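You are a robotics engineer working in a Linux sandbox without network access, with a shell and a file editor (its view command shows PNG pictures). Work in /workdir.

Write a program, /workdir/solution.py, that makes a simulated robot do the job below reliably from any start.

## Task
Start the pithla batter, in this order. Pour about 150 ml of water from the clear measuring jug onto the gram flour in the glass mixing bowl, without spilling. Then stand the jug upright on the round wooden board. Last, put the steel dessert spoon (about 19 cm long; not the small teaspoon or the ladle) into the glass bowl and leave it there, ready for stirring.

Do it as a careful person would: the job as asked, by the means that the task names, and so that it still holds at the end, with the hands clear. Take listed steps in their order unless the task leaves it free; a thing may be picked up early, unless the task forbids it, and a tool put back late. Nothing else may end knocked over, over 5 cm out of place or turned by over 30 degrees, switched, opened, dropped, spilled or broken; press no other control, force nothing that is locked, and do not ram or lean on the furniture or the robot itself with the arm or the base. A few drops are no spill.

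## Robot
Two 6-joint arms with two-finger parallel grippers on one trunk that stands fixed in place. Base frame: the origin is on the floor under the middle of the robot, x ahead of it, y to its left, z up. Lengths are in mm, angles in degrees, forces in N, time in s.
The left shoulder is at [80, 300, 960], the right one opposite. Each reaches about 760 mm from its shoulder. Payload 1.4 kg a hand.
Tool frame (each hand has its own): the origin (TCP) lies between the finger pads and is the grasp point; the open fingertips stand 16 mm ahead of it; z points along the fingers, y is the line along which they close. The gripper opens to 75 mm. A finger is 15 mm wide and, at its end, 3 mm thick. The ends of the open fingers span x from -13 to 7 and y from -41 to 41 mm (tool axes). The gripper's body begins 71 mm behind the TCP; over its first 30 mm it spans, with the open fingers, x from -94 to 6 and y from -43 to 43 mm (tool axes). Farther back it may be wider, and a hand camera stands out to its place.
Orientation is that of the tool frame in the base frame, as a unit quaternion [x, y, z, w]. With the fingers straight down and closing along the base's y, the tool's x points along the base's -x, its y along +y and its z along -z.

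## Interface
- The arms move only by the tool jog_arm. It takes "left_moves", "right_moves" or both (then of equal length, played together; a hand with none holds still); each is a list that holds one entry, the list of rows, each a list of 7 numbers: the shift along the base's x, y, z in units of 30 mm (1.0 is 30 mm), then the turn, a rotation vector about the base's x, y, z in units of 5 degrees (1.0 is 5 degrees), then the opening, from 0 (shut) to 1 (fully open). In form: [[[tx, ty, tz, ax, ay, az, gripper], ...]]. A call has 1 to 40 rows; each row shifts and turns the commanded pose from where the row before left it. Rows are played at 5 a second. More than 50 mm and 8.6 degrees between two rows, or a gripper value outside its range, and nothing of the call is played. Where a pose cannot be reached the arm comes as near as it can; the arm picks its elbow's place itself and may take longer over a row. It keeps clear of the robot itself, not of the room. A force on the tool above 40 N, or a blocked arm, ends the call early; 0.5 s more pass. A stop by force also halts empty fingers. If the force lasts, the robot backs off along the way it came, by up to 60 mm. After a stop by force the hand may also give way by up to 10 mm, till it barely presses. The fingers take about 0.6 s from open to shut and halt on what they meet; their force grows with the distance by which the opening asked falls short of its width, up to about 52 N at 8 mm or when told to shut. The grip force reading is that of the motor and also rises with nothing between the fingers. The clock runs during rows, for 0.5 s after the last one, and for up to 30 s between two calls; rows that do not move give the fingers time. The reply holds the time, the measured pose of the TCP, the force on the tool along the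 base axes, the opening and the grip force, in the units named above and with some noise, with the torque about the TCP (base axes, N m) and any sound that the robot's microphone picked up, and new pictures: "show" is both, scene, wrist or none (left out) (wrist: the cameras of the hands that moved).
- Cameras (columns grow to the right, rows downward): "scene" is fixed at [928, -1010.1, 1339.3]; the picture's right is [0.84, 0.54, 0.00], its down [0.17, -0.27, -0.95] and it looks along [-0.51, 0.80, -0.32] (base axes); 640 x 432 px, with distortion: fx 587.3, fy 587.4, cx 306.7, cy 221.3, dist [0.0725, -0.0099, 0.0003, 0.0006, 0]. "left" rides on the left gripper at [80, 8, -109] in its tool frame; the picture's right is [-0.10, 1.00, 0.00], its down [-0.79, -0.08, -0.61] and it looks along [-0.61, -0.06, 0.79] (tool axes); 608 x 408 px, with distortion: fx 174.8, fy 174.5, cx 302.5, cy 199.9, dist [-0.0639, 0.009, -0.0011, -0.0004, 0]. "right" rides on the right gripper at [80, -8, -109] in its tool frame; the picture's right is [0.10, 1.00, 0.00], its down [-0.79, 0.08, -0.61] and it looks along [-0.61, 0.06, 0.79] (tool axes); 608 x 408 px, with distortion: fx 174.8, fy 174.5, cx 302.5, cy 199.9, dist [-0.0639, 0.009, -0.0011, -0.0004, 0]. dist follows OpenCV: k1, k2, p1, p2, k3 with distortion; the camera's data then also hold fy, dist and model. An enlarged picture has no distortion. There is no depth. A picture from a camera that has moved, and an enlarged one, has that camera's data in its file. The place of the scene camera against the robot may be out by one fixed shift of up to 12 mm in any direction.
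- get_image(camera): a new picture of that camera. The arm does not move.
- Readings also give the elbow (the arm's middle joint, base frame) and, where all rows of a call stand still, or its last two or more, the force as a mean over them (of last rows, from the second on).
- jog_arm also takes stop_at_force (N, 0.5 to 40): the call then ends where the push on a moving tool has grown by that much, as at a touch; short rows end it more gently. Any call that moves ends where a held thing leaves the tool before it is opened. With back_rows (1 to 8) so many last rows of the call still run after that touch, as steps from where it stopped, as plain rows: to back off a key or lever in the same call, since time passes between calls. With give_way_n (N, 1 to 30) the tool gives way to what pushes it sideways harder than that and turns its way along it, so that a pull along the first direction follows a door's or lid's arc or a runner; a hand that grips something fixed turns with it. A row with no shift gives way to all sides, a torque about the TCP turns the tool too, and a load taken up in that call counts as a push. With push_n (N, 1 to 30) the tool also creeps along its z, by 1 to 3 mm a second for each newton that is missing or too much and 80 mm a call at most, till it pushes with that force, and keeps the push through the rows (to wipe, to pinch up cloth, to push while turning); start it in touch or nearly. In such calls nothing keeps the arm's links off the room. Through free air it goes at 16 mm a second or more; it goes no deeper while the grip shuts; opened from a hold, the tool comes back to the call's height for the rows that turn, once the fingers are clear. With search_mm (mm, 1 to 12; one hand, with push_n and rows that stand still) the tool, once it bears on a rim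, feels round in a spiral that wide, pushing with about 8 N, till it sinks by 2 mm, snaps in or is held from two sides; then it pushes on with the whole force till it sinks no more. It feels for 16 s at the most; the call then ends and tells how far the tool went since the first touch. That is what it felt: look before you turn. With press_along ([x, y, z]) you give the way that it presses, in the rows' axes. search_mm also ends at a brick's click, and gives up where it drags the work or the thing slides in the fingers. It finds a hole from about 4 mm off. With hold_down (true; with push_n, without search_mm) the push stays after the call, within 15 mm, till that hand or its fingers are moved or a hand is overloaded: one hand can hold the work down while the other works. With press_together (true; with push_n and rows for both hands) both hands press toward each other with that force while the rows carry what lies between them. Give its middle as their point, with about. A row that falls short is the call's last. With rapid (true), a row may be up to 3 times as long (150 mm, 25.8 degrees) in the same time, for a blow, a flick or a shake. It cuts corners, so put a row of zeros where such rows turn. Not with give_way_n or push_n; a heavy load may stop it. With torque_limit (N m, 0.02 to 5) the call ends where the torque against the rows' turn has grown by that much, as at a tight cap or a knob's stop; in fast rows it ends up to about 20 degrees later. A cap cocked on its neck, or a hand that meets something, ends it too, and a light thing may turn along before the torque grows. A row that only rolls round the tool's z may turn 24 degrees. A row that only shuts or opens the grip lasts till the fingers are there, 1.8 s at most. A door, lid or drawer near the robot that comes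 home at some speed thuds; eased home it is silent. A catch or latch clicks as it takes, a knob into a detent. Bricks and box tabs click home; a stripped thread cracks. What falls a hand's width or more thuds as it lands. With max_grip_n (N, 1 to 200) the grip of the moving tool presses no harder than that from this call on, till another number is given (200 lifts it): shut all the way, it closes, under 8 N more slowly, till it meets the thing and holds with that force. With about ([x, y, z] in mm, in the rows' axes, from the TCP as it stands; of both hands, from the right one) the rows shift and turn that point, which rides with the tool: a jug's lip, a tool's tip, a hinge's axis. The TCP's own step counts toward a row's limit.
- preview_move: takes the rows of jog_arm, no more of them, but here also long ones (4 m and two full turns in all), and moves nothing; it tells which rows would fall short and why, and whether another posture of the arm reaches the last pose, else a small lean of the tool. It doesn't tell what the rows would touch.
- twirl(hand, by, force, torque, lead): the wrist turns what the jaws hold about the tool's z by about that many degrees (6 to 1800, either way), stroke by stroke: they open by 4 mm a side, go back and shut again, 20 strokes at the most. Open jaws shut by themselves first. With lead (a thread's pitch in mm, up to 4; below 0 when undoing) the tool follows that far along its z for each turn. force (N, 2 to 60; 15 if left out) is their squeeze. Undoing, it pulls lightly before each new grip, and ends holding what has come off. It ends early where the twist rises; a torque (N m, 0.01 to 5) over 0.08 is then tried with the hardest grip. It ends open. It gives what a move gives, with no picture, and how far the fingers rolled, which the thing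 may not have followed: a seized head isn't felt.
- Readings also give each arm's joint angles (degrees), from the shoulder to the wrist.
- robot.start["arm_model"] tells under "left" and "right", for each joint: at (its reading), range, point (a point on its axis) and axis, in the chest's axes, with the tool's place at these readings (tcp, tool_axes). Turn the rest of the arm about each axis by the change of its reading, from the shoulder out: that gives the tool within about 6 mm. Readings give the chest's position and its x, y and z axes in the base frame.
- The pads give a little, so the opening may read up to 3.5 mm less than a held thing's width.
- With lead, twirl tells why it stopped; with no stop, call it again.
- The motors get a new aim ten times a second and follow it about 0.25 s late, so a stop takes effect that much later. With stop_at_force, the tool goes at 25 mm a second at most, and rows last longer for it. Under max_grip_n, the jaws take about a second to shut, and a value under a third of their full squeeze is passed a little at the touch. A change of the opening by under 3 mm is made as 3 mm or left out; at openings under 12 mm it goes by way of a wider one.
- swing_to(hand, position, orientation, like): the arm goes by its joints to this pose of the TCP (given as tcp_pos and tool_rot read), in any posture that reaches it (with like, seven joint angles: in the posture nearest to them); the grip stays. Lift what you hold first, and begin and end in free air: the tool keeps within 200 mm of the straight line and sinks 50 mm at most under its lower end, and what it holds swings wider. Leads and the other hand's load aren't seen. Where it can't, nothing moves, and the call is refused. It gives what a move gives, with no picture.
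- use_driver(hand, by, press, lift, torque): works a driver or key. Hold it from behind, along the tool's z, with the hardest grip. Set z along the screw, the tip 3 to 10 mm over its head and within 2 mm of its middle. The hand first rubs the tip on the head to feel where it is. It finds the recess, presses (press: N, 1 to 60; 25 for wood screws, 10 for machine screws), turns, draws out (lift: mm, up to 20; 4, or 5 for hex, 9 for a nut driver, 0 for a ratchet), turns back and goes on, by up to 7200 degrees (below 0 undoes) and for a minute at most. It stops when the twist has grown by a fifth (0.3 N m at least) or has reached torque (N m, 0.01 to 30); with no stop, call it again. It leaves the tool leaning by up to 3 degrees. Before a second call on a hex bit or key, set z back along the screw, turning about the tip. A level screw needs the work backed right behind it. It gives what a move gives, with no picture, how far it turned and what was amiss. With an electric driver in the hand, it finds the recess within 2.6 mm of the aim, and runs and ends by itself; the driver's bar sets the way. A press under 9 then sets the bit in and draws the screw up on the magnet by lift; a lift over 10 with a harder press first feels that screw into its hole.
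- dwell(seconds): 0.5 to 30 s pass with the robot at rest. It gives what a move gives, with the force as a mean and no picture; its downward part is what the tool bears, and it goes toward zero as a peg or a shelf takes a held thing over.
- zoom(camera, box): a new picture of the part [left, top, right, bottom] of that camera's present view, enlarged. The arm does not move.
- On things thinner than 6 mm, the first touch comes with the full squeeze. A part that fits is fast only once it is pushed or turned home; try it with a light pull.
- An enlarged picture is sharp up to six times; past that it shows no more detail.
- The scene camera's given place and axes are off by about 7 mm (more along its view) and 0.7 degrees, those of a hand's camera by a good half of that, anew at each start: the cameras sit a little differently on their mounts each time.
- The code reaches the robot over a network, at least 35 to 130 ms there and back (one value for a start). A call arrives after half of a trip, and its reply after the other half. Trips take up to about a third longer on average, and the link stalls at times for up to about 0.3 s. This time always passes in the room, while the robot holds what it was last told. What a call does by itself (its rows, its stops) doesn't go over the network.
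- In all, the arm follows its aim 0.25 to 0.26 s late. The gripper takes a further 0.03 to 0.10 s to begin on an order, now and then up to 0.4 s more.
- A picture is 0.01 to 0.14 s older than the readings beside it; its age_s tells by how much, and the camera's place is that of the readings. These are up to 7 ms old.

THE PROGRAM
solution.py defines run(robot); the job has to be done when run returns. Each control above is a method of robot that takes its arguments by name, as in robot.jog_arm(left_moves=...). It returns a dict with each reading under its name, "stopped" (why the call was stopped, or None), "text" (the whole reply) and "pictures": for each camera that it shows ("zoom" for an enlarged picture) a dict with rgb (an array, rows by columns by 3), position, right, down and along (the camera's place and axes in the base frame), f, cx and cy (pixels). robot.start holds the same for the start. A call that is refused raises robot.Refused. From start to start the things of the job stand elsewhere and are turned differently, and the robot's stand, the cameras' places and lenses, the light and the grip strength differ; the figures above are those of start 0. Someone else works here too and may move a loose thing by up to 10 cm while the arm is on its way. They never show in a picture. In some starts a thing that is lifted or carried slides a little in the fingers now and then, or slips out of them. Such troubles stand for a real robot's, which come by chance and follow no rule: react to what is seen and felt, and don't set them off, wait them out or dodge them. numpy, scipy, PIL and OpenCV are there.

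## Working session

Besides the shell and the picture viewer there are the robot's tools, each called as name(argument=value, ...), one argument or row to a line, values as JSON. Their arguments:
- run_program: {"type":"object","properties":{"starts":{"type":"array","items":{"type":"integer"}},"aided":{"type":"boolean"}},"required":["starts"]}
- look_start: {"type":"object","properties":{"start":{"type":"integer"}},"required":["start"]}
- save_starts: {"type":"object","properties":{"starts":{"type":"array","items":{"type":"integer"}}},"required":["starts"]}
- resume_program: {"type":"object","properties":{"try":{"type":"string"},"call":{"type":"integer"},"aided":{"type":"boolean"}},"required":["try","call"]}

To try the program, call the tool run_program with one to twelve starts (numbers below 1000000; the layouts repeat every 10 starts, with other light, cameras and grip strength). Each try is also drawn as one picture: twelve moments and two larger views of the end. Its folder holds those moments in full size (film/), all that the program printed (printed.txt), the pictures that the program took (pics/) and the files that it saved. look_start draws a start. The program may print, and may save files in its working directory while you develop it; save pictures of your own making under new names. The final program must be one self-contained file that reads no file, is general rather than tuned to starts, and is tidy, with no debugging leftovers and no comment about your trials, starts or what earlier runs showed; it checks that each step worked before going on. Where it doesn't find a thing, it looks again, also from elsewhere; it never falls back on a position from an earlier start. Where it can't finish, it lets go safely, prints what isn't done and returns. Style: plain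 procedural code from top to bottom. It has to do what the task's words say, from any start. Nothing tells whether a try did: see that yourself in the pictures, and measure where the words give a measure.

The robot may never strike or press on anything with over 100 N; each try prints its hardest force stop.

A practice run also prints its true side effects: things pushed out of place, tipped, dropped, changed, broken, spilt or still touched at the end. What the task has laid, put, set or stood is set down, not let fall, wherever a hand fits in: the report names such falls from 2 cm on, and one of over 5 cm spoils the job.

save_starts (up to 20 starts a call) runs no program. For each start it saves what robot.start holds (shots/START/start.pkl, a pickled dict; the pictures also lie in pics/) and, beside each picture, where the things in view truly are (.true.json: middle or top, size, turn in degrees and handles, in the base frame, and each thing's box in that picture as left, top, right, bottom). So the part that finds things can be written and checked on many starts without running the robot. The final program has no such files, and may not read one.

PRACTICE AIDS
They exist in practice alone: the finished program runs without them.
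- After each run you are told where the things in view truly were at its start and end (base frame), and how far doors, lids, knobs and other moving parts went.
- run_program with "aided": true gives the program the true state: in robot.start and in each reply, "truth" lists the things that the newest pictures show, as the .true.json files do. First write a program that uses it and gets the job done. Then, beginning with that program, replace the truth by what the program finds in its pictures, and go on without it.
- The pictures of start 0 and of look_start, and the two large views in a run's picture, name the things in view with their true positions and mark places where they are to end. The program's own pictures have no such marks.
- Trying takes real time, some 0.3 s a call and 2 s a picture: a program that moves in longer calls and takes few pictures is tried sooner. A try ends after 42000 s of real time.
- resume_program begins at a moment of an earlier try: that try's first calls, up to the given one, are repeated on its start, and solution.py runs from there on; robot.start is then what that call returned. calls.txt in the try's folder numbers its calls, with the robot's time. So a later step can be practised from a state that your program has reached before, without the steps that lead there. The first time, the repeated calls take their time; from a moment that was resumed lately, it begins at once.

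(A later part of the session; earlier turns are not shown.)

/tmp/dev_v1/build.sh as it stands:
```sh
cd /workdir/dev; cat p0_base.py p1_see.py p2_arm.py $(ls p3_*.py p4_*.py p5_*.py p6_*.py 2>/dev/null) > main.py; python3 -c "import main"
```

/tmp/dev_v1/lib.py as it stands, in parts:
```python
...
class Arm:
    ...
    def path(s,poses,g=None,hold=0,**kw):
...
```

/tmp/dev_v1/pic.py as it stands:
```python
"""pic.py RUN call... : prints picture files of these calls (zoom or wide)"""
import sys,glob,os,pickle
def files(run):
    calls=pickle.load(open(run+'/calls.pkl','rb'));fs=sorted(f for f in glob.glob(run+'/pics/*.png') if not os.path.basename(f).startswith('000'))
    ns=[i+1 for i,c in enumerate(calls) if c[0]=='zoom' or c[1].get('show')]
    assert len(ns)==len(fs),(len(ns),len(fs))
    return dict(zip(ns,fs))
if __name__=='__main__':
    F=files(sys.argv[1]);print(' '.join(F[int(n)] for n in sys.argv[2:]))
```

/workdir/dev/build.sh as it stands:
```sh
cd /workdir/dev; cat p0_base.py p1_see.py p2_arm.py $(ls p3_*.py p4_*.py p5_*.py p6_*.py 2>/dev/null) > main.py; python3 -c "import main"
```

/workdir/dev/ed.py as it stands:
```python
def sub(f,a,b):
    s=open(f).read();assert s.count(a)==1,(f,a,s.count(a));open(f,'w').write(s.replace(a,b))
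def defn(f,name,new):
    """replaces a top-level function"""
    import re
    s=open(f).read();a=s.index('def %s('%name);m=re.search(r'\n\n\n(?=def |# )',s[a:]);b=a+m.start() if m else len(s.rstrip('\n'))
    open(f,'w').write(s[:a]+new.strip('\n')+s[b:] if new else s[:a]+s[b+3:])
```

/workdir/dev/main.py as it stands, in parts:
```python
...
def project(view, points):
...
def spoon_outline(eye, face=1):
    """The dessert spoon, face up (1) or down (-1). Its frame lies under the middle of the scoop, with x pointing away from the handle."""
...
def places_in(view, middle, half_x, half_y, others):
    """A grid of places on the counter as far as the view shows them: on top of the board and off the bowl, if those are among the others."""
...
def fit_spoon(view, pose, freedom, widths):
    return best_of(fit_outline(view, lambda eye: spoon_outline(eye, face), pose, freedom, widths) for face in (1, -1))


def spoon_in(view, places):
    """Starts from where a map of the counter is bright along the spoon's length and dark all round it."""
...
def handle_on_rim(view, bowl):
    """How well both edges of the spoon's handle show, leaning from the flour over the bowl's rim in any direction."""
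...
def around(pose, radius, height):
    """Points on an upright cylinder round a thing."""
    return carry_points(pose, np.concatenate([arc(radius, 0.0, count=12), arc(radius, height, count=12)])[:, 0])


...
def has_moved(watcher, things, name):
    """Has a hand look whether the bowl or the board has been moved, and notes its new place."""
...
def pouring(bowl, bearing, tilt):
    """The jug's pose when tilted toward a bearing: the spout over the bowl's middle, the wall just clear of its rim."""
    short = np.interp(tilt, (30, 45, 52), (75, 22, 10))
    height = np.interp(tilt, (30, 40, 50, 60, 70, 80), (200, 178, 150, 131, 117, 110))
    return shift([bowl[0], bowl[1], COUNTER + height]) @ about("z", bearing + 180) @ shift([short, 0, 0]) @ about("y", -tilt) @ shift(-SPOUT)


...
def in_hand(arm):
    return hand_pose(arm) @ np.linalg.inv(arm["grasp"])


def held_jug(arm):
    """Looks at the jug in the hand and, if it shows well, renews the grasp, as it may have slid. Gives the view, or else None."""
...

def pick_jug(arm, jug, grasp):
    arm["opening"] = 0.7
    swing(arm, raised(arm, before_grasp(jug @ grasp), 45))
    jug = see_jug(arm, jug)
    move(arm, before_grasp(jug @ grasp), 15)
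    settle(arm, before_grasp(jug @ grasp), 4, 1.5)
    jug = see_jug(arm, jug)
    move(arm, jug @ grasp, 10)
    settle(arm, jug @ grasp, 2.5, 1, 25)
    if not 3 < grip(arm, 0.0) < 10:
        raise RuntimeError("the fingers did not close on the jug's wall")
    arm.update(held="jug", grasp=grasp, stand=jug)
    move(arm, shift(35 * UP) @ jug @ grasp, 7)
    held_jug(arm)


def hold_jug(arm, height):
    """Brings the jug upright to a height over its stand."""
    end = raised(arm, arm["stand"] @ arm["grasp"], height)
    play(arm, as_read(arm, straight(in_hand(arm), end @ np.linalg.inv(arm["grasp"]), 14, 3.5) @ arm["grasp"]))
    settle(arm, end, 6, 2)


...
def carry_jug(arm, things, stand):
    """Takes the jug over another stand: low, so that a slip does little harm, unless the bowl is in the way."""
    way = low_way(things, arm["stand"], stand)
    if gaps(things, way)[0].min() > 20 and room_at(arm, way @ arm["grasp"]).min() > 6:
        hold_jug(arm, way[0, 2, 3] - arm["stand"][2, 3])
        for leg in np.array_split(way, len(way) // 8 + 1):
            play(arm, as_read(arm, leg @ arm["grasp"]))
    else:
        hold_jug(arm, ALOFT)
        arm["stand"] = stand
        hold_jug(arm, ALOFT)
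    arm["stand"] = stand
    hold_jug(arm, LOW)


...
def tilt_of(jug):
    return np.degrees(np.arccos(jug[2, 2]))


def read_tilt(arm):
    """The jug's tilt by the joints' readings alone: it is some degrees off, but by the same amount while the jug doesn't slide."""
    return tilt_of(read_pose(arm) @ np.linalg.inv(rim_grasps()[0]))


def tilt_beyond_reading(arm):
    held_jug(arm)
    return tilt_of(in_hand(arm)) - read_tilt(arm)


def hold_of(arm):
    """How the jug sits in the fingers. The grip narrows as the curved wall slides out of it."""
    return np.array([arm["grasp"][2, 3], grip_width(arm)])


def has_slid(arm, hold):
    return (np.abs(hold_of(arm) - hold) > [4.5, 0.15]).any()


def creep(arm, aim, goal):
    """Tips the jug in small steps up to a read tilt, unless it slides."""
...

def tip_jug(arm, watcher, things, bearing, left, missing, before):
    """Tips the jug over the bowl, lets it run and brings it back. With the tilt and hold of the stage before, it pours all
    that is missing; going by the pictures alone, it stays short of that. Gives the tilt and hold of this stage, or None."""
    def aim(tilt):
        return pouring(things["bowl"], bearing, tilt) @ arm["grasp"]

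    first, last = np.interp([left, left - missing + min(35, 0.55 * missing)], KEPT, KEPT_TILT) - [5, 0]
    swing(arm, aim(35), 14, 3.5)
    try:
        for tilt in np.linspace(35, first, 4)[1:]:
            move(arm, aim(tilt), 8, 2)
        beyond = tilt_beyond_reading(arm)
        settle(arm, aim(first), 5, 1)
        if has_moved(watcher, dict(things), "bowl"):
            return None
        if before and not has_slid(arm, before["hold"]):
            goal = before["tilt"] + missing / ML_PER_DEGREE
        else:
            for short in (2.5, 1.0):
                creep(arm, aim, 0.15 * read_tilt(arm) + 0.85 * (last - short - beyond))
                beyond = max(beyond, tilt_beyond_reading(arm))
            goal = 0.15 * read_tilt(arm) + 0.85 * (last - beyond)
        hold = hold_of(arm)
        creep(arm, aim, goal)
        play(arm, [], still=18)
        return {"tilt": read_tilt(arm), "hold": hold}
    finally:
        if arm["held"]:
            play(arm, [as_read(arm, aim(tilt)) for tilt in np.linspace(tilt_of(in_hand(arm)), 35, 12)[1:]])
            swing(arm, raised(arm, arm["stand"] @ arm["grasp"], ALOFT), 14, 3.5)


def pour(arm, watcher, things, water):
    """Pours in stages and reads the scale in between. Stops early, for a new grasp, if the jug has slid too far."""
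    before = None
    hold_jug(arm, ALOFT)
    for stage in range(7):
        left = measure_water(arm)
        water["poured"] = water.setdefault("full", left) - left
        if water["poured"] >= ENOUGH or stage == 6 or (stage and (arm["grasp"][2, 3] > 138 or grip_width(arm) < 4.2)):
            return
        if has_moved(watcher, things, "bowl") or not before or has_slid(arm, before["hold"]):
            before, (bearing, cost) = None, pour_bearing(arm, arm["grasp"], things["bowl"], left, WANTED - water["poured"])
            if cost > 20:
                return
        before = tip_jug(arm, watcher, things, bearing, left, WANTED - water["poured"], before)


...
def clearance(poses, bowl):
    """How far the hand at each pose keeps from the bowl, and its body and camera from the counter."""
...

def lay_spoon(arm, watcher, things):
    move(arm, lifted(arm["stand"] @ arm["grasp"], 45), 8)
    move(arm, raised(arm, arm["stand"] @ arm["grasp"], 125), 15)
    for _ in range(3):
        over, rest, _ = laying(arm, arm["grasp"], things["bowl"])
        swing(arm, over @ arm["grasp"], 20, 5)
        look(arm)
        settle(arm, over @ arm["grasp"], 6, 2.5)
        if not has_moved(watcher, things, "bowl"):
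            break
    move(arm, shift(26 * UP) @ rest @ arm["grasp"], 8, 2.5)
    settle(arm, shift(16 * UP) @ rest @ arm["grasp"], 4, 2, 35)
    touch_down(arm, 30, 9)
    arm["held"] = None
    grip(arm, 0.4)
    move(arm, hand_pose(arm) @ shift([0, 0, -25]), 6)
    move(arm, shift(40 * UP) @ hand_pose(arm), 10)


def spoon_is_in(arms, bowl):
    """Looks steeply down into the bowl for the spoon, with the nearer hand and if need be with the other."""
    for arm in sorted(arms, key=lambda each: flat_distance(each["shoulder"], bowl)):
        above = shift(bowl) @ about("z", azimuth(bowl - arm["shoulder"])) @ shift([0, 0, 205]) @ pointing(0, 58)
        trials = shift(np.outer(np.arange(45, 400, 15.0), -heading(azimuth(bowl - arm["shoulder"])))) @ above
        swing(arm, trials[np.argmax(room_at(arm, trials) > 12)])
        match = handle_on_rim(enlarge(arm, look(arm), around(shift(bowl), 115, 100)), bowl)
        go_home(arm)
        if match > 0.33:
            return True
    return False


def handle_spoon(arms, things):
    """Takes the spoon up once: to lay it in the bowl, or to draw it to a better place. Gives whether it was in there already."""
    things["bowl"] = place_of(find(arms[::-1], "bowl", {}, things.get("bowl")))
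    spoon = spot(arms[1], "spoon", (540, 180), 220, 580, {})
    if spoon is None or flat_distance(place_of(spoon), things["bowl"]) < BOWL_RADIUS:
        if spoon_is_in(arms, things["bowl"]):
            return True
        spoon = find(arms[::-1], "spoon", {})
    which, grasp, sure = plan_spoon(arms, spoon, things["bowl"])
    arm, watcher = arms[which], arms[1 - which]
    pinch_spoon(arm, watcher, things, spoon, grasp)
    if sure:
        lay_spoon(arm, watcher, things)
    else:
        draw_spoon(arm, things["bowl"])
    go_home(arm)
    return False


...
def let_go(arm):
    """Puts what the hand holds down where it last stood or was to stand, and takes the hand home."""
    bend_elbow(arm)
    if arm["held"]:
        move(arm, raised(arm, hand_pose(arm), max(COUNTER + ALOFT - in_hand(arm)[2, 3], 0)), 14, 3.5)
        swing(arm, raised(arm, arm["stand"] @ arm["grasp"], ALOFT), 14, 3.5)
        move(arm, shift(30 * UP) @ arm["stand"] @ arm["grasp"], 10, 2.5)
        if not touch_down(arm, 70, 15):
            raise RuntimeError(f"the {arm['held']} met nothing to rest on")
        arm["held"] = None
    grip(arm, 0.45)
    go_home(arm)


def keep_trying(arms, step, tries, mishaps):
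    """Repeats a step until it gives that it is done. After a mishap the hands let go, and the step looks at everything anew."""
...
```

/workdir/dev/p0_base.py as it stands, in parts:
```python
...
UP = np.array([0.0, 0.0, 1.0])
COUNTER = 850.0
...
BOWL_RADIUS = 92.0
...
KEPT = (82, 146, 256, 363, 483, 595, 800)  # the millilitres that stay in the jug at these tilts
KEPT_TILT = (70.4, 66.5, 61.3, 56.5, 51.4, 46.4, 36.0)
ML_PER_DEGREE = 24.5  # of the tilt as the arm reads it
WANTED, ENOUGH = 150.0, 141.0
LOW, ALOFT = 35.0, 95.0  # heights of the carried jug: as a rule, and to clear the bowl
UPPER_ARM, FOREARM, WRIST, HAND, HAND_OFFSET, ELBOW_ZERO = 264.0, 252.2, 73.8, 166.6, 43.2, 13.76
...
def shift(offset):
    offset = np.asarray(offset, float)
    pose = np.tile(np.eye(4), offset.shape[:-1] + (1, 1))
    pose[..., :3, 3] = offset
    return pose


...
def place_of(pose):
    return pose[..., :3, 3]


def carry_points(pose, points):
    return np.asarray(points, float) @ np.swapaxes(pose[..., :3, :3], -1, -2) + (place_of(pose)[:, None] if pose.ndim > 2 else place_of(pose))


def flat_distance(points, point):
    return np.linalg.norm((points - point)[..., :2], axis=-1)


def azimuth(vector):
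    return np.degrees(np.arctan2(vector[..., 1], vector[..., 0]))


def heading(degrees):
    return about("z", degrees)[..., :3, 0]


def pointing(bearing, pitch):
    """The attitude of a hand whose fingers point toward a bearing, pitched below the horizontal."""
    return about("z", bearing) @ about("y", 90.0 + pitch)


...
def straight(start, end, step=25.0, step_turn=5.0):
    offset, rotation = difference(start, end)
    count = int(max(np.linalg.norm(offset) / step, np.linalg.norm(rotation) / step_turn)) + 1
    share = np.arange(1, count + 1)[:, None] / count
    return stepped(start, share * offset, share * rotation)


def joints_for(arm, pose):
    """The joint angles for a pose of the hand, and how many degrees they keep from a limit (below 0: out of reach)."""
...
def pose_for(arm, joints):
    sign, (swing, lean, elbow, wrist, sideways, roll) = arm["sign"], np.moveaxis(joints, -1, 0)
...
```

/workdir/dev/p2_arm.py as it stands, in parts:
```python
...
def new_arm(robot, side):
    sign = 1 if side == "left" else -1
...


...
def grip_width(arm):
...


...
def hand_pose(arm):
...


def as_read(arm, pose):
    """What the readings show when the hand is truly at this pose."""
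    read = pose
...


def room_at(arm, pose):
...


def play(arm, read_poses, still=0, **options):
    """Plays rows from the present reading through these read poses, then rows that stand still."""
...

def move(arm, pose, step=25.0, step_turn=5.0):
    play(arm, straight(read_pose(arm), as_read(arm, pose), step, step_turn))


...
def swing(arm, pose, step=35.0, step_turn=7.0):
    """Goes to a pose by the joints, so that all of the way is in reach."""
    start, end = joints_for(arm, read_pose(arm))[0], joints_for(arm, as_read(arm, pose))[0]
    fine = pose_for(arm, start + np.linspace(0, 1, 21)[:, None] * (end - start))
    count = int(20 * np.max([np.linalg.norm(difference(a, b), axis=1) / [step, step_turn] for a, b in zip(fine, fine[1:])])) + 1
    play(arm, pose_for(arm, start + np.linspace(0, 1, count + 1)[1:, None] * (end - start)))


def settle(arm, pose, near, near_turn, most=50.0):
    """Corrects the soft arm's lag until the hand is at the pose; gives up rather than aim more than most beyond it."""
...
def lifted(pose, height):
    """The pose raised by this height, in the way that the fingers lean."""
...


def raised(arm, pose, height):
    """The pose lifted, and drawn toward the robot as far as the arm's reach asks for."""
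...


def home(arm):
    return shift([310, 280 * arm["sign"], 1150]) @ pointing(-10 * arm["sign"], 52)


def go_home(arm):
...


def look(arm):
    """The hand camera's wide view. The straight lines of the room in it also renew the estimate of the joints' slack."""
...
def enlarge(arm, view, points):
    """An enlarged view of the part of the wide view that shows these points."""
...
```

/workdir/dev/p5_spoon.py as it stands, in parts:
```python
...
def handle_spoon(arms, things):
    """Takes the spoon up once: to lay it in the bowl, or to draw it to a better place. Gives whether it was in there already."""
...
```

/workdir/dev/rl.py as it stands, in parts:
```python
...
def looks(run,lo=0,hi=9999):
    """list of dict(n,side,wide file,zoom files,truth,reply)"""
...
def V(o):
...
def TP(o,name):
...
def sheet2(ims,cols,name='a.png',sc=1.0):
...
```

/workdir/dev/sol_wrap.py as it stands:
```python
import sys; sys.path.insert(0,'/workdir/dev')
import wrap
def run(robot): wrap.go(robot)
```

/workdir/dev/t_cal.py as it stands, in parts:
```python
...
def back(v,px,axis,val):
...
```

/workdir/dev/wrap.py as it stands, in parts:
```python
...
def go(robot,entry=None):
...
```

```bash
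cd /workdir/dev; mkdir -p old7; cp p?_*.py old7/; cat ed.py; python - <<'E'
from ed import *
sub('p2_arm.py','''def move(arm, pose, step=25.0, step_turn=5.0):
    play(arm, straight(''','''def follow(arm, read_poses):
    """Plays a way. Under the jug's weight it goes in short legs, each of which makes up for the lag gathered so far."""
    for leg in np.array_split(read_poses, len(read_poses) // 9 + 1 if arm["held"] == "jug" else 1):
        play(arm, leg)


def move(arm, pose, step=25.0, step_turn=5.0):
    follow(arm, straight(''')
sub('p2_arm.py','''    play(arm, pose_for(arm, start +''','''    follow(arm, pose_for(arm, start +''')
sub('p2_arm.py','''def home(arm):''','''def within_reach(arm, pose):
    """The pose, drawn a little toward the shoulder if it would stretch the elbow too far."""
    trials = shift(np.outer(np.arange(46.0), -heading(azimuth(place_of(pose) - arm["shoulder"])))) @ pose
    bent = joints_for(arm, as_read(arm, trials))[0][:, 2] > ELBOW_ZERO + 22
    return trials[bent.argmax() if bent.any() else -1]


def home(arm):''')
sub('p4_jug.py','''    play(arm, as_read(arm, straight(in_hand(arm), end''','''    follow(arm, as_read(arm, straight(in_hand(arm), end''')
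sub('p4_jug.py','''        for leg in np.array_split(way, len(way) // 8 + 1):
            play(arm, as_read(arm, leg @ arm["grasp"]))
''','''        follow(arm, as_read(arm, way @ arm["grasp"]))
''')
sub('p4_jug.py','''def pick_jug(arm, jug, grasp):''','''def hangs_low(arm):
    """Whether the jug has slid so far down in the fingers that it should be grasped anew."""
    return arm["grasp"][2, 3] > 138 or grip_width(arm) < 4.2


def pick_jug(arm, jug, grasp):''')
sub('p4_jug.py','''    move(arm, shift(35 * UP) @ jug @ grasp, 7)
    held_jug(arm)
''','''    move(arm, shift(LOW * UP) @ jug @ grasp, 7)
    held_jug(arm)
    if grip_width(arm) < 3.9:
        raise RuntimeError("the jug slid down in the fingers")
''')
defn('p4_jug.py','tip_jug','''def tip_jug(arm, watcher, things, bearing, left, missing, before):
    """Tips the jug over the bowl, lets it run and brings it back. How far it tips follows from the stage before, if the jug
    still sits in the fingers as it did then, and else from the pictures. Gives the tilt and hold of this stage, or None."""
    def aim(tilt):
        return within_reach(arm, pouring(things["bowl"], bearing, tilt) @ arm["grasp"])

    first, last = np.interp([left, left - 1.1 * missing + 6], KEPT, KEPT_TILT) - [5, 0]
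    swing(arm, aim(35), 14, 3.5)
    try:
        for tilt in np.linspace(35, first, 4)[1:]:
            move(arm, aim(tilt), 8, 2)
        beyond = tilt_beyond_reading(arm)
        settle(arm, aim(first), 5, 1)
        if has_moved(watcher, dict(things), "bowl"):
            return None
        if before and not has_slid(arm, before["hold"]):
            goal = before["tilt"] + (missing - 3) / ML_PER_DEGREE
        else:
            for short in (2.5, 1.0):
                creep(arm, aim, 0.15 * read_tilt(arm) + 0.85 * (last - short - beyond))
                beyond = max(beyond, tilt_beyond_reading(arm))
            goal = 0.15 * read_tilt(arm) + 0.85 * (last - beyond)
        hold = hold_of(arm)
        creep(arm, aim, goal)
        play(arm, [], still=22)
        return {"tilt": read_tilt(arm), "hold": hold}
    finally:
        if arm["held"]:
            follow(arm, np.array([as_read(arm, aim(tilt)) for tilt in np.linspace(tilt_of(in_hand(arm)), 35, 12)[1:]]))
            swing(arm, raised(arm, arm["stand"] @ arm["grasp"], ALOFT), 14, 3.5)
''')
sub('p4_jug.py','''(stage and (arm["grasp"][2, 3] > 138 or grip_width(arm) < 4.2))''','''(stage and hangs_low(arm))''')
sub('p0_base.py','WANTED, ENOUGH = 150.0, 141.0','WANTED, ENOUGH = 150.0, 139.0')
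sub('p5_spoon.py','''def lay_spoon(arm, watcher, things):
    move(arm, lifted(arm["stand"] @ arm["grasp"], 45), 8)
    move(arm, raised(arm, arm["stand"] @ arm["grasp"], 125), 15)
''','''def off_the_edge(arm, bowl):
    """The pose from which to lift the spoon: away from the counter's front edge, as far as the bowl and the arm's reach allow."""
    spoons = shift(np.outer(np.arange(0, 136, 15.0), [1, 0, 0])) @ arm["stand"]
    hands = lifted(spoons @ arm["grasp"], 35)
    free = flat_distance(carry_points(spoons, spoon_outline(None)[:, 0]), bowl).min(1) > BOWL_RADIUS + 15
    free &= (clearance(hands, bowl) > 22) & (room_at(arm, lifted(hands, 90)) > 14) & (place_of(spoons @ shift([-63, 0, 0]))[:, 0] < bowl[0] + 45)
    return spoons[np.cumprod(free[1:]).sum()]


def lay_spoon(arm, watcher, things):
    move(arm, lifted(arm["stand"] @ arm["grasp"], 35), 8)
    arm["stand"] = off_the_edge(arm, things["bowl"])
    move(arm, lifted(arm["stand"] @ arm["grasp"], 45), 12)
    move(arm, raised(arm, arm["stand"] @ arm["grasp"], 125), 15)
    things["spoon carried"] = True
''')
defn('p5_spoon.py','spoon_is_in','''def spoon_is_in(arms, bowl):
    """Looks steeply down into the bowl for the spoon, if need be from more than one side."""
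    views = [(arm, aside) for arm in sorted(arms, key=lambda each: flat_distance(each["shoulder"], bowl)) for aside in (0, -35, 35)]
    poses = [shift(bowl + 205 * UP - np.outer((45, 75, 105, 135), heading(azimuth(bowl - arm["shoulder"]) + aside)))
             @ pointing(azimuth(bowl - arm["shoulder"]) + aside, 58) for arm, aside in views]
    usable = [(arm, trials[room_at(arm, trials) > 10]) for (arm, _), trials in zip(views, poses)]
    for arm, trials in [each for each in usable if len(each[1])][:3]:
        swing(arm, trials[0])
        match = handle_on_rim(enlarge(arm, look(arm), around(shift(bowl), 115, 100)), bowl)
        go_home(arm)
        if match > 0.3:
            return True
    return False
''')
sub('p5_spoon.py','''        if spoon_is_in(arms, things["bowl"]):''','''        if "spoon carried" in things and spoon_is_in(arms, things["bowl"]):''')
sub('p6_run.py','''        move(arm, raised(arm, hand_pose(arm), max(COUNTER + ALOFT - in_hand(arm)[2, 3], 0)), 14, 3.5)
        swing(arm, raised(arm, arm["stand"] @ arm["grasp"], ALOFT), 14, 3.5)
''','''        if flat_distance(place_of(in_hand(arm)), place_of(arm["stand"])) > 40:
            move(arm, raised(arm, hand_pose(arm), max(COUNTER + ALOFT - in_hand(arm)[2, 3], 0)), 14, 3.5)
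            swing(arm, raised(arm, arm["stand"] @ arm["grasp"], ALOFT), 14, 3.5)
''')
E
sh build.sh; python - <<'E'
import sys;sys.path.insert(0,'/workdir/dev')
import main as M,numpy as np
from main import *
class R: start={"chest position":[0,0,960]}
arms=[new_arm(R,'right'),new_arm(R,'left')]
for b in [(466,46),(570,201),(494,151),(481,271),(455,92),(453,234),(570,99),(493,-66),(456,169),(640,0),(620,60)]:
    bowl=np.array([*b,850.]);s=''
    for arm in sorted(arms, key=lambda each: flat_distance(each["shoulder"], bowl)):
        for aside in (0,-35,35):
            a=azimuth(bowl-arm['shoulder'])+aside;d=np.array((45,75,105,135,165,200))
            t=shift(bowl+205*UP-np.outer(d,heading(a)))@pointing(a,58);ok=room_at(arm,t)>10
            s+=' %s%d:%s'%(arm['side'][0],aside,d[ok.argmax()] if ok.any() else '-')
    print(b,s)
E
```

```text
def sub(f,a,b):
    s=open(f).read();assert s.count(a)==1,(f,a,s.count(a));open(f,'w').write(s.replace(a,b))
def defn(f,name,new):
    """replaces a top-level function"""
    import re
    s=open(f).read();a=s.index('def %s('%name);m=re.search(r'\n\n\n(?=def |# )',s[a:]);b=a+m.start() if m else len(s.rstrip('\n'))
    open(f,'w').write(s[:a]+new.strip('\n')+s[b:] if new else s[:a]+s[b+3:])
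(466, 46)  l0:45 l-35:45 l35:45 r0:45 r-35:105 r35:105
(570, 201)  l0:45 l-35:75 l35:75 r0:- r-35:- r35:-
(494, 151)  l0:45 l-35:45 l35:45 r0:135 r-35:- r35:-
(481, 271)  l0:45 l-35:45 l35:45 r0:- r-35:- r35:-
(455, 92)  l0:45 l-35:45 l35:45 r0:75 r-35:165 r35:165
(453, 234)  l0:45 l-35:45 l35:45 r0:165 r-35:- r35:-
(570, 99)  l0:45 l-35:135 l35:135 r0:165 r-35:- r35:-
(493, -66)  r0:45 r-35:45 r35:45 l0:75 l-35:200 l35:200
(456, 169)  l0:45 l-35:45 l35:45 r0:135 r-35:- r35:-
(640, 0)  r0:165 r-35:- r35:- l0:165 l-35:- l35:-
(620, 60)  l0:105 l-35:- l35:- r0:165 r-35:- r35:-
```

```bash
cd /workdir/dev; python - <<'E'
from ed import *
defn('p5_spoon.py','spoon_is_in','''def spoon_is_in(arms, bowl):
    """Has the nearer hand look steeply down into the bowl for the spoon, if need be from more than one side."""
    arm, match = min(arms, key=lambda each: flat_distance(each["shoulder"], bowl)), 0.0
    for bearing in azimuth(bowl - arm["shoulder"]) + np.array([0, -30, 30]):
        trials = shift(bowl + 205 * UP - np.outer(np.arange(45, 400, 15.0), heading(bearing))) @ pointing(bearing, 58)
        swing(arm, trials[np.argmax(room_at(arm, trials) > 12)])
        match = handle_on_rim(enlarge(arm, look(arm), around(shift(bowl), 115, 100)), bowl)
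        if match > 0.3:
            break
    go_home(arm)
    return match > 0.3
''')
E
sh build.sh; cp sol_wrap.py ../solution.py; cat brief.sh
cat > x_spoon.py <<'E'
def entry(robot):
    import main as M
    arms=[M.new_arm(robot,'right'),M.new_arm(robot,'left')];things={}
    M.print('RESULT',M.keep_trying(arms,lambda:M.handle_spoon(arms,things),10,7))
E
cat > ../solution.py <<'E'
import sys; sys.path.insert(0,'/workdir/dev')
import wrap, x_spoon
def run(robot): wrap.go(robot, x_spoon.entry)
E
sed -n 416,423p ../runs/021_start43/calls.txt
```

```text
# brief.sh RUNPREFIX : one block per start
for d in /workdir/runs/$1_start*; do echo "== ${d##*/}"; grep -E "PRINT|WATER|TIPPED|PICK|SET|MOVED|CRASH|HOOKERR|STOP|LAID|IS_IN|DREW|None$|unsettled" $d/log.txt | grep -vE "joint 4 at its end|spot l spoon.*None" | sed "s/Trying again, because//; s/PRINT //; s/{'centre': //; s/'//g; s/\.0,/,/g" | cut -c1-${2:-110}; done
416 463.6 s jog_arm
417 464.4 s jog_arm
418 464.6 s zoom
419 466.1 s jog_arm
420 468.5 s jog_arm
421 470.9 s jog_arm
422 471.7 s jog_arm
423 472.1 s zoom
```

resume_program(
  try="021_start43",
  call=421,
  aided=true,
)

```text
start 43: the program ran to its end; ended at 966 s after 518 calls; force stops 0; side effects: none; picture: runs/023_start43/film.png
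truly, at the start (base frame, mm): measuring jug middle [458.0, 25.0, 922.0], turned 14.0 degrees; glass mixing bowl middle [481.0, 271.0, 890.0], turned 1.0 degrees; round rolling board middle [484.0, -246.0, 861.0], turned 82.0 degrees; spoon middle [476.0, 510.0, 859.0], turned 130.0 degrees; big burner knob middle [656.0, -390.0, 906.0], turned to 0.0 degrees (shut 0.0, open 170.0); teaspoon middle [677.0, 365.0, 857.0], turned 88.0 degrees; ladle middle [649.0, 150.0, 894.0], turned -86.0 degrees; chopped green chilli bowl middle [744.0, 255.0, 868.0], turned -90.0 degrees; chopped onion bowl middle [749.0, 350.0, 868.0], turned -90.0 degrees; pot cupboard drawer middle [670.0, -90.0, 726.0], slid to 0.0 (shut 0.0, open 575.0)
truly, at the end (base frame, mm): measuring jug middle [478.0, -241.0, 944.0], turned 142.0 degrees; glass mixing bowl middle [481.0, 271.0, 890.0], turned 1.0 degrees; round rolling board middle [484.0, -246.0, 861.0], turned 82.0 degrees; spoon middle [466.0, 412.0, 859.0], turned 119.0 degrees; big burner knob middle [656.0, -390.0, 906.0], turned to 0.0 degrees (shut 0.0, open 170.0)
truly, parts that move: big burner knob turns from 0 (shut) to 170 (open) degrees: 0 at the start, 0 to 0 on the way, 0 at the end; pot cupboard drawer slides from 0 (shut) to 575 (open) mm: 0 at the start, 0 to 0 on the way, 0 at the end; kitchen scale tare button slides from 0 (shut) to 2 (open) mm: -0 at the start, -0 to -0 on the way, -0 at the end; top brown cabinet drawer slides from 0 (shut) to 575 (open) mm: 0 at the start, 0 to 0 on the way, 0 at the end; second brown cabinet drawer slides from 0 (shut) to 575 (open) mm: 0 at the start, 0 to 0 on the way, 0 at the end; small burner knob turns from 0 (shut) to 170 (open) degrees: 0 at the start, 0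 to 0 on the way, 0 at the end
Mishap: the spoon was not found.
Mishap: the spoon was not found.
Mishap: the spoon was not found.
Mishap: the spoon was not found.
Mishap: the spoon was not found.
Mishap: the spoon was not found.
Mishap: the spoon was not found.
RESULT False
```

```bash
cd /workdir; head -18 runs/023_start43/log.txt | cut -c1-150; cat dev/rl.py dev/pic.py; sed -n 1,140p dev/p1_see.py | grep -n "def " ; grep -n -A22 "def spoon_outline" dev/p1_see.py; grep -n -A14 "def spoon_marks" dev/p1_see.py
```

```text
  2 471.8 spot l bowl 0.66 0.70 (472,271,856)0 d(-9,0)0
  6 474.1 spot l spoon 0.33 0.28 0.27 0.24 0.40 0.43 None
 10 476.8 spot l spoon 0.32 0.28 0.27 0.25 0.23 0.29 None
 14 479.4 spot r spoon 0.53 0.55 0.40 0.35 0.36 0.55 None
 19 483.9 spot l spoon 0.39 0.28 0.27 0.28 0.21 0.13 None
 25 490.8 spot r spoon 0.33 0.40 0.23 0.11 0.28 0.24 None
 31 497.5 spot l spoon 0.64 0.59 0.56 0.54 0.39 0.38 None
 37 504.2 spot r spoon 0.43 0.38 0.41 0.28 0.30 0.36 None
 43 510.1 spot l spoon 0.25 0.18 0.24 0.23 0.24 0.17 None
 49 515.9 spot r spoon 0.48 0.58 0.42 0.51 0.30 0.23 None
 55 522.3 spot l spoon 0.53 0.64 0.31 0.17 0.25 0.20 None
 61 529.8 spot r spoon 0.58 0.60 0.50 0.60 0.21 0.18 None
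 67 535.9 spot l spoon 0.36 0.35 0.31 0.21 0.23 0.21 None
 73 540.5 spot r spoon 0.51 0.56 0.35 0.28 0.39 0.52 None
 74 543.0 PRINT Mishap: the spoon was not found.
 76 543.8 spot l bowl 0.68 0.66 (472,272,855)-0 d(-9,1)0
 80 545.1 spot l spoon 0.29 0.22 0.40 0.47 0.26 0.23 None
 84 547.7 spot l spoon 0.27 0.26 0.40 0.44 0.27 0.26 None
from tv import *
import glob,json,sys
from manh import load
from pic import files
NAMES={'jug':'measuring jug','bowl':'glass mixing bowl','board':'round rolling board','spoon':'spoon'}
def looks(run,lo=0,hi=9999):
    """list of dict(n,side,wide file,zoom files,truth,reply)"""
    C=pickle.load(open(run+'/calls.pkl','rb'));F=files(run);out=[];truth={}
    for n,(name,k,r) in enumerate(C,1):
        for t in r.get('truth') or []: truth[t['name']]=t
        if n not in F: continue
        if name=='zoom': out[-1]['z'].append(F[n]);out[-1]['zn'].append(n)
        else: out.append(dict(n=n,side='left' if 'left_moves' in k else 'right',w=F[n],z=[],zn=[],truth=dict(truth),reply=r,run=run))
    return [o for o in out if lo<=o['n']<=hi]
def V(o):
    c=load(o['w']);f=o['w']+'.turn.npy'
    if not os.path.exists(f): np.save(f,room_turn(c,np.zeros(3))[0])
    cam=shift(c['position'])@turn(np.degrees(np.load(f)));cam[:3,:3]=cam[:3,:3]@np.stack([c['right'],c['down'],c['along']],1)
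    return make_view(c,cam),[make_view(load(z),cam) for z in o['z']]
def TP(o,name):
    t=o['truth'].get(NAMES[name])
    return None if t is None else shift([*t['centre'][:2],850])@about('z',t['yaw'])@shift([{'jug':-13.5,'spoon':63}.get(name,0),0,0])
def tagged(run,word):
    ns=[int(l.split()[0]) for l in open(run+'/log.txt') if word in l and l.split()[0].isdigit()]
    return [o for o in looks(run) if o['zn'] and o['zn'][-1] in ns]
def sheet2(ims,cols,name='a.png',sc=1.0):
    ims=[cv2.resize(np.ascontiguousarray(i),None,fx=sc,fy=sc,interpolation=cv2.INTER_AREA) for i in ims];ims+=[ims[0]*0]*(-len(ims)%cols)
    cv2.imwrite('/workdir/pics/'+name,np.vstack([np.hstack(ims[i:i+cols]) for i in range(0,len(ims),cols)])[:,:,::-1])
"""pic.py RUN call... : prints picture files of these calls (or the last picture before)"""
import sys,glob,os,pickle
def files(run):
    calls=pickle.load(open(run+'/calls.pkl','rb'));fs=sorted(f for f in glob.glob(run+'/pics/*.png') if not os.path.basename(f).startswith('000'))
    ns=[i+1 for i,c in enumerate(calls) if c[0]=='zoom' or c[1].get('show')]
    assert len(ns)==len(fs),(len(ns),len(fs))
    return dict(zip(ns,fs))
if __name__=='__main__':
    F=files(sys.argv[1]);print(' '.join(F[max(k for k in F if k<=int(n))] for n in sys.argv[2:]))
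5:def best_of(fits):
9:def best_places(places, scores, count, apart):
18:def room_lines(picture):
41:def room_turn(picture, expected):
43:    def likely(rotation):
67:def make_view(picture, camera):
77:def project(view, points):
89:def pixels_per_mm(view, point):
93:def sample(image, pixels):
100:def blurred(image, sigma):
104:def edge_match(edges, pixels, along):
110:def outline_match(view, points, tangents, edges=None):
115:def place_outline(view, outline, pose):
120:def cloud_match(view, shape, poses, blur):
126:def fit_outline(view, outline, pose, freedom, widths):
239:def spoon_outline(eye, face=1):
240-    """The dessert spoon, face up (1) or down (-1). Its frame lies under the middle of the scoop, with x pointing away from the handle."""
241-    side = np.array([[-157.5, -156, -152, -143, -128, -113, -98, -83, -68, -53, -41, -33, -27, -19, -9, 1, 11, 20, 27, 30.5, 31.5],
242-                     [0, 3.8, 6.1, 6, 5.9, 5.7, 5.1, 4.2, 3.5, 2.8, 2.6, 3.9, 8.8, 15.7, 19.5, 20.3, 18.1, 14.6, 9.8, 3.1, 0],
243-                     [4.6, 4.6, 4.6, 4.6, 5.1, 6.5, 8.6, 10.9, 13.1, 14.7, 15.4, 15.1, 14.1, 13, 12.3, 12.1, 12.3, 12.8, 13, 13, 13]]).T
244-    side[:, 2] = 9 + face * (side[:, 2] - 9)
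245-    return np.concatenate([curve(side), curve(side * [1, -1, 1])])
246-
247-
248-def handle_outline(eye):
249-    """The two long edges of the spoon's handle, one after the other."""
250-    corners, along = spoon_outline(eye)[2:11, 0], np.linspace(-150, -40, 23)
251-    side = np.stack([np.interp(along, corners[:, 0], values) for values in corners.T], 1)
252-    return np.concatenate([curve(side), curve(side * [1, -1, 1])])
253-
254-
255-def spoon_marks():
256-    """Pairs of a point on the spoon and a point on the counter next to it: eight along each side, then three at the ends."""
257-    along = ((-148, 0, 15), (-128, 0, 15), (-108, 0, 15), (-88, 0, 14), (-68, 0, 14), (-48, 0, 14), (-10, 9, 30), (10, 9, 28))
258-    sides = [[(x, on * side), (x, off * side)] for side in (-1, 1) for x, on, off in along]
259-    return np.array(sides + [[(-148, 0), (-174, 0)], [(-148, 0), (-184, 0)], [(18, 0), (46, 0)]], float)
255:def spoon_marks():
256-    """Pairs of a point on the spoon and a point on the counter next to it: eight along each side, then three at the ends."""
257-    along = ((-148, 0, 15), (-128, 0, 15), (-108, 0, 15), (-88, 0, 14), (-68, 0, 14), (-48, 0, 14), (-10, 9, 30), (10, 9, 28))
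258-    sides = [[(x, on * side), (x, off * side)] for side in (-1, 1) for x, on, off in along]
259-    return np.array(sides + [[(-148, 0), (-174, 0)], [(-148, 0), (-184, 0)], [(18, 0), (46, 0)]], float)
```

```bash
cd /workdir/dev; cat > t_43.py <<'E'
from rl import *
L=[o for o in looks('/workdir/runs/023_start43',3,74) if o['side']=='left']
ims=[]
for o in L:
    v,z=V(o);t=TP(o,'spoon');c=project(v,carry_points(t,[-63,0,0]))
    im=v['rgb'].copy();cv2.circle(im,tuple(c.astype(int)),50,(0,255,0),1)
    pl=places_in(v,place_of(t),12,12,{})
    p,m=spoon_in(v,pl) if len(pl) else (t,0)
    print(o['n'],v['eye'].round(),'%.2f'%m,(p-t)[:2,3].round(),'fit only %.2f'%fit_spoon(v,t,(8,8,4,5,.5,4),(3,2,1.5,1,.7))[1]);ims.append(im)
sheet2(ims[1:7],3,'a.png',1)
E
python t_43.py
```

```text
3 [ 182.  312. 1189.] 0.30 [-4.  3.] fit only 0.62
7 [ 182.  312. 1189.] 0.25 [-2.  7.] fit only 0.62
16 [ 261.  480. 1121.] 0.47 [-4. -1.] fit only 0.85
28 [ 286.  182. 1119.] 0.00 [0. 0.] fit only 0.05
40 [ 260.  313. 1122.] 0.22 [-2.  1.] fit only 0.60
52 [ 256.   91. 1121.] 0.05 [-14.  -9.] fit only 0.60
64 [ 184.  311. 1188.] 0.29 [-4.  2.] fit only 0.62
```

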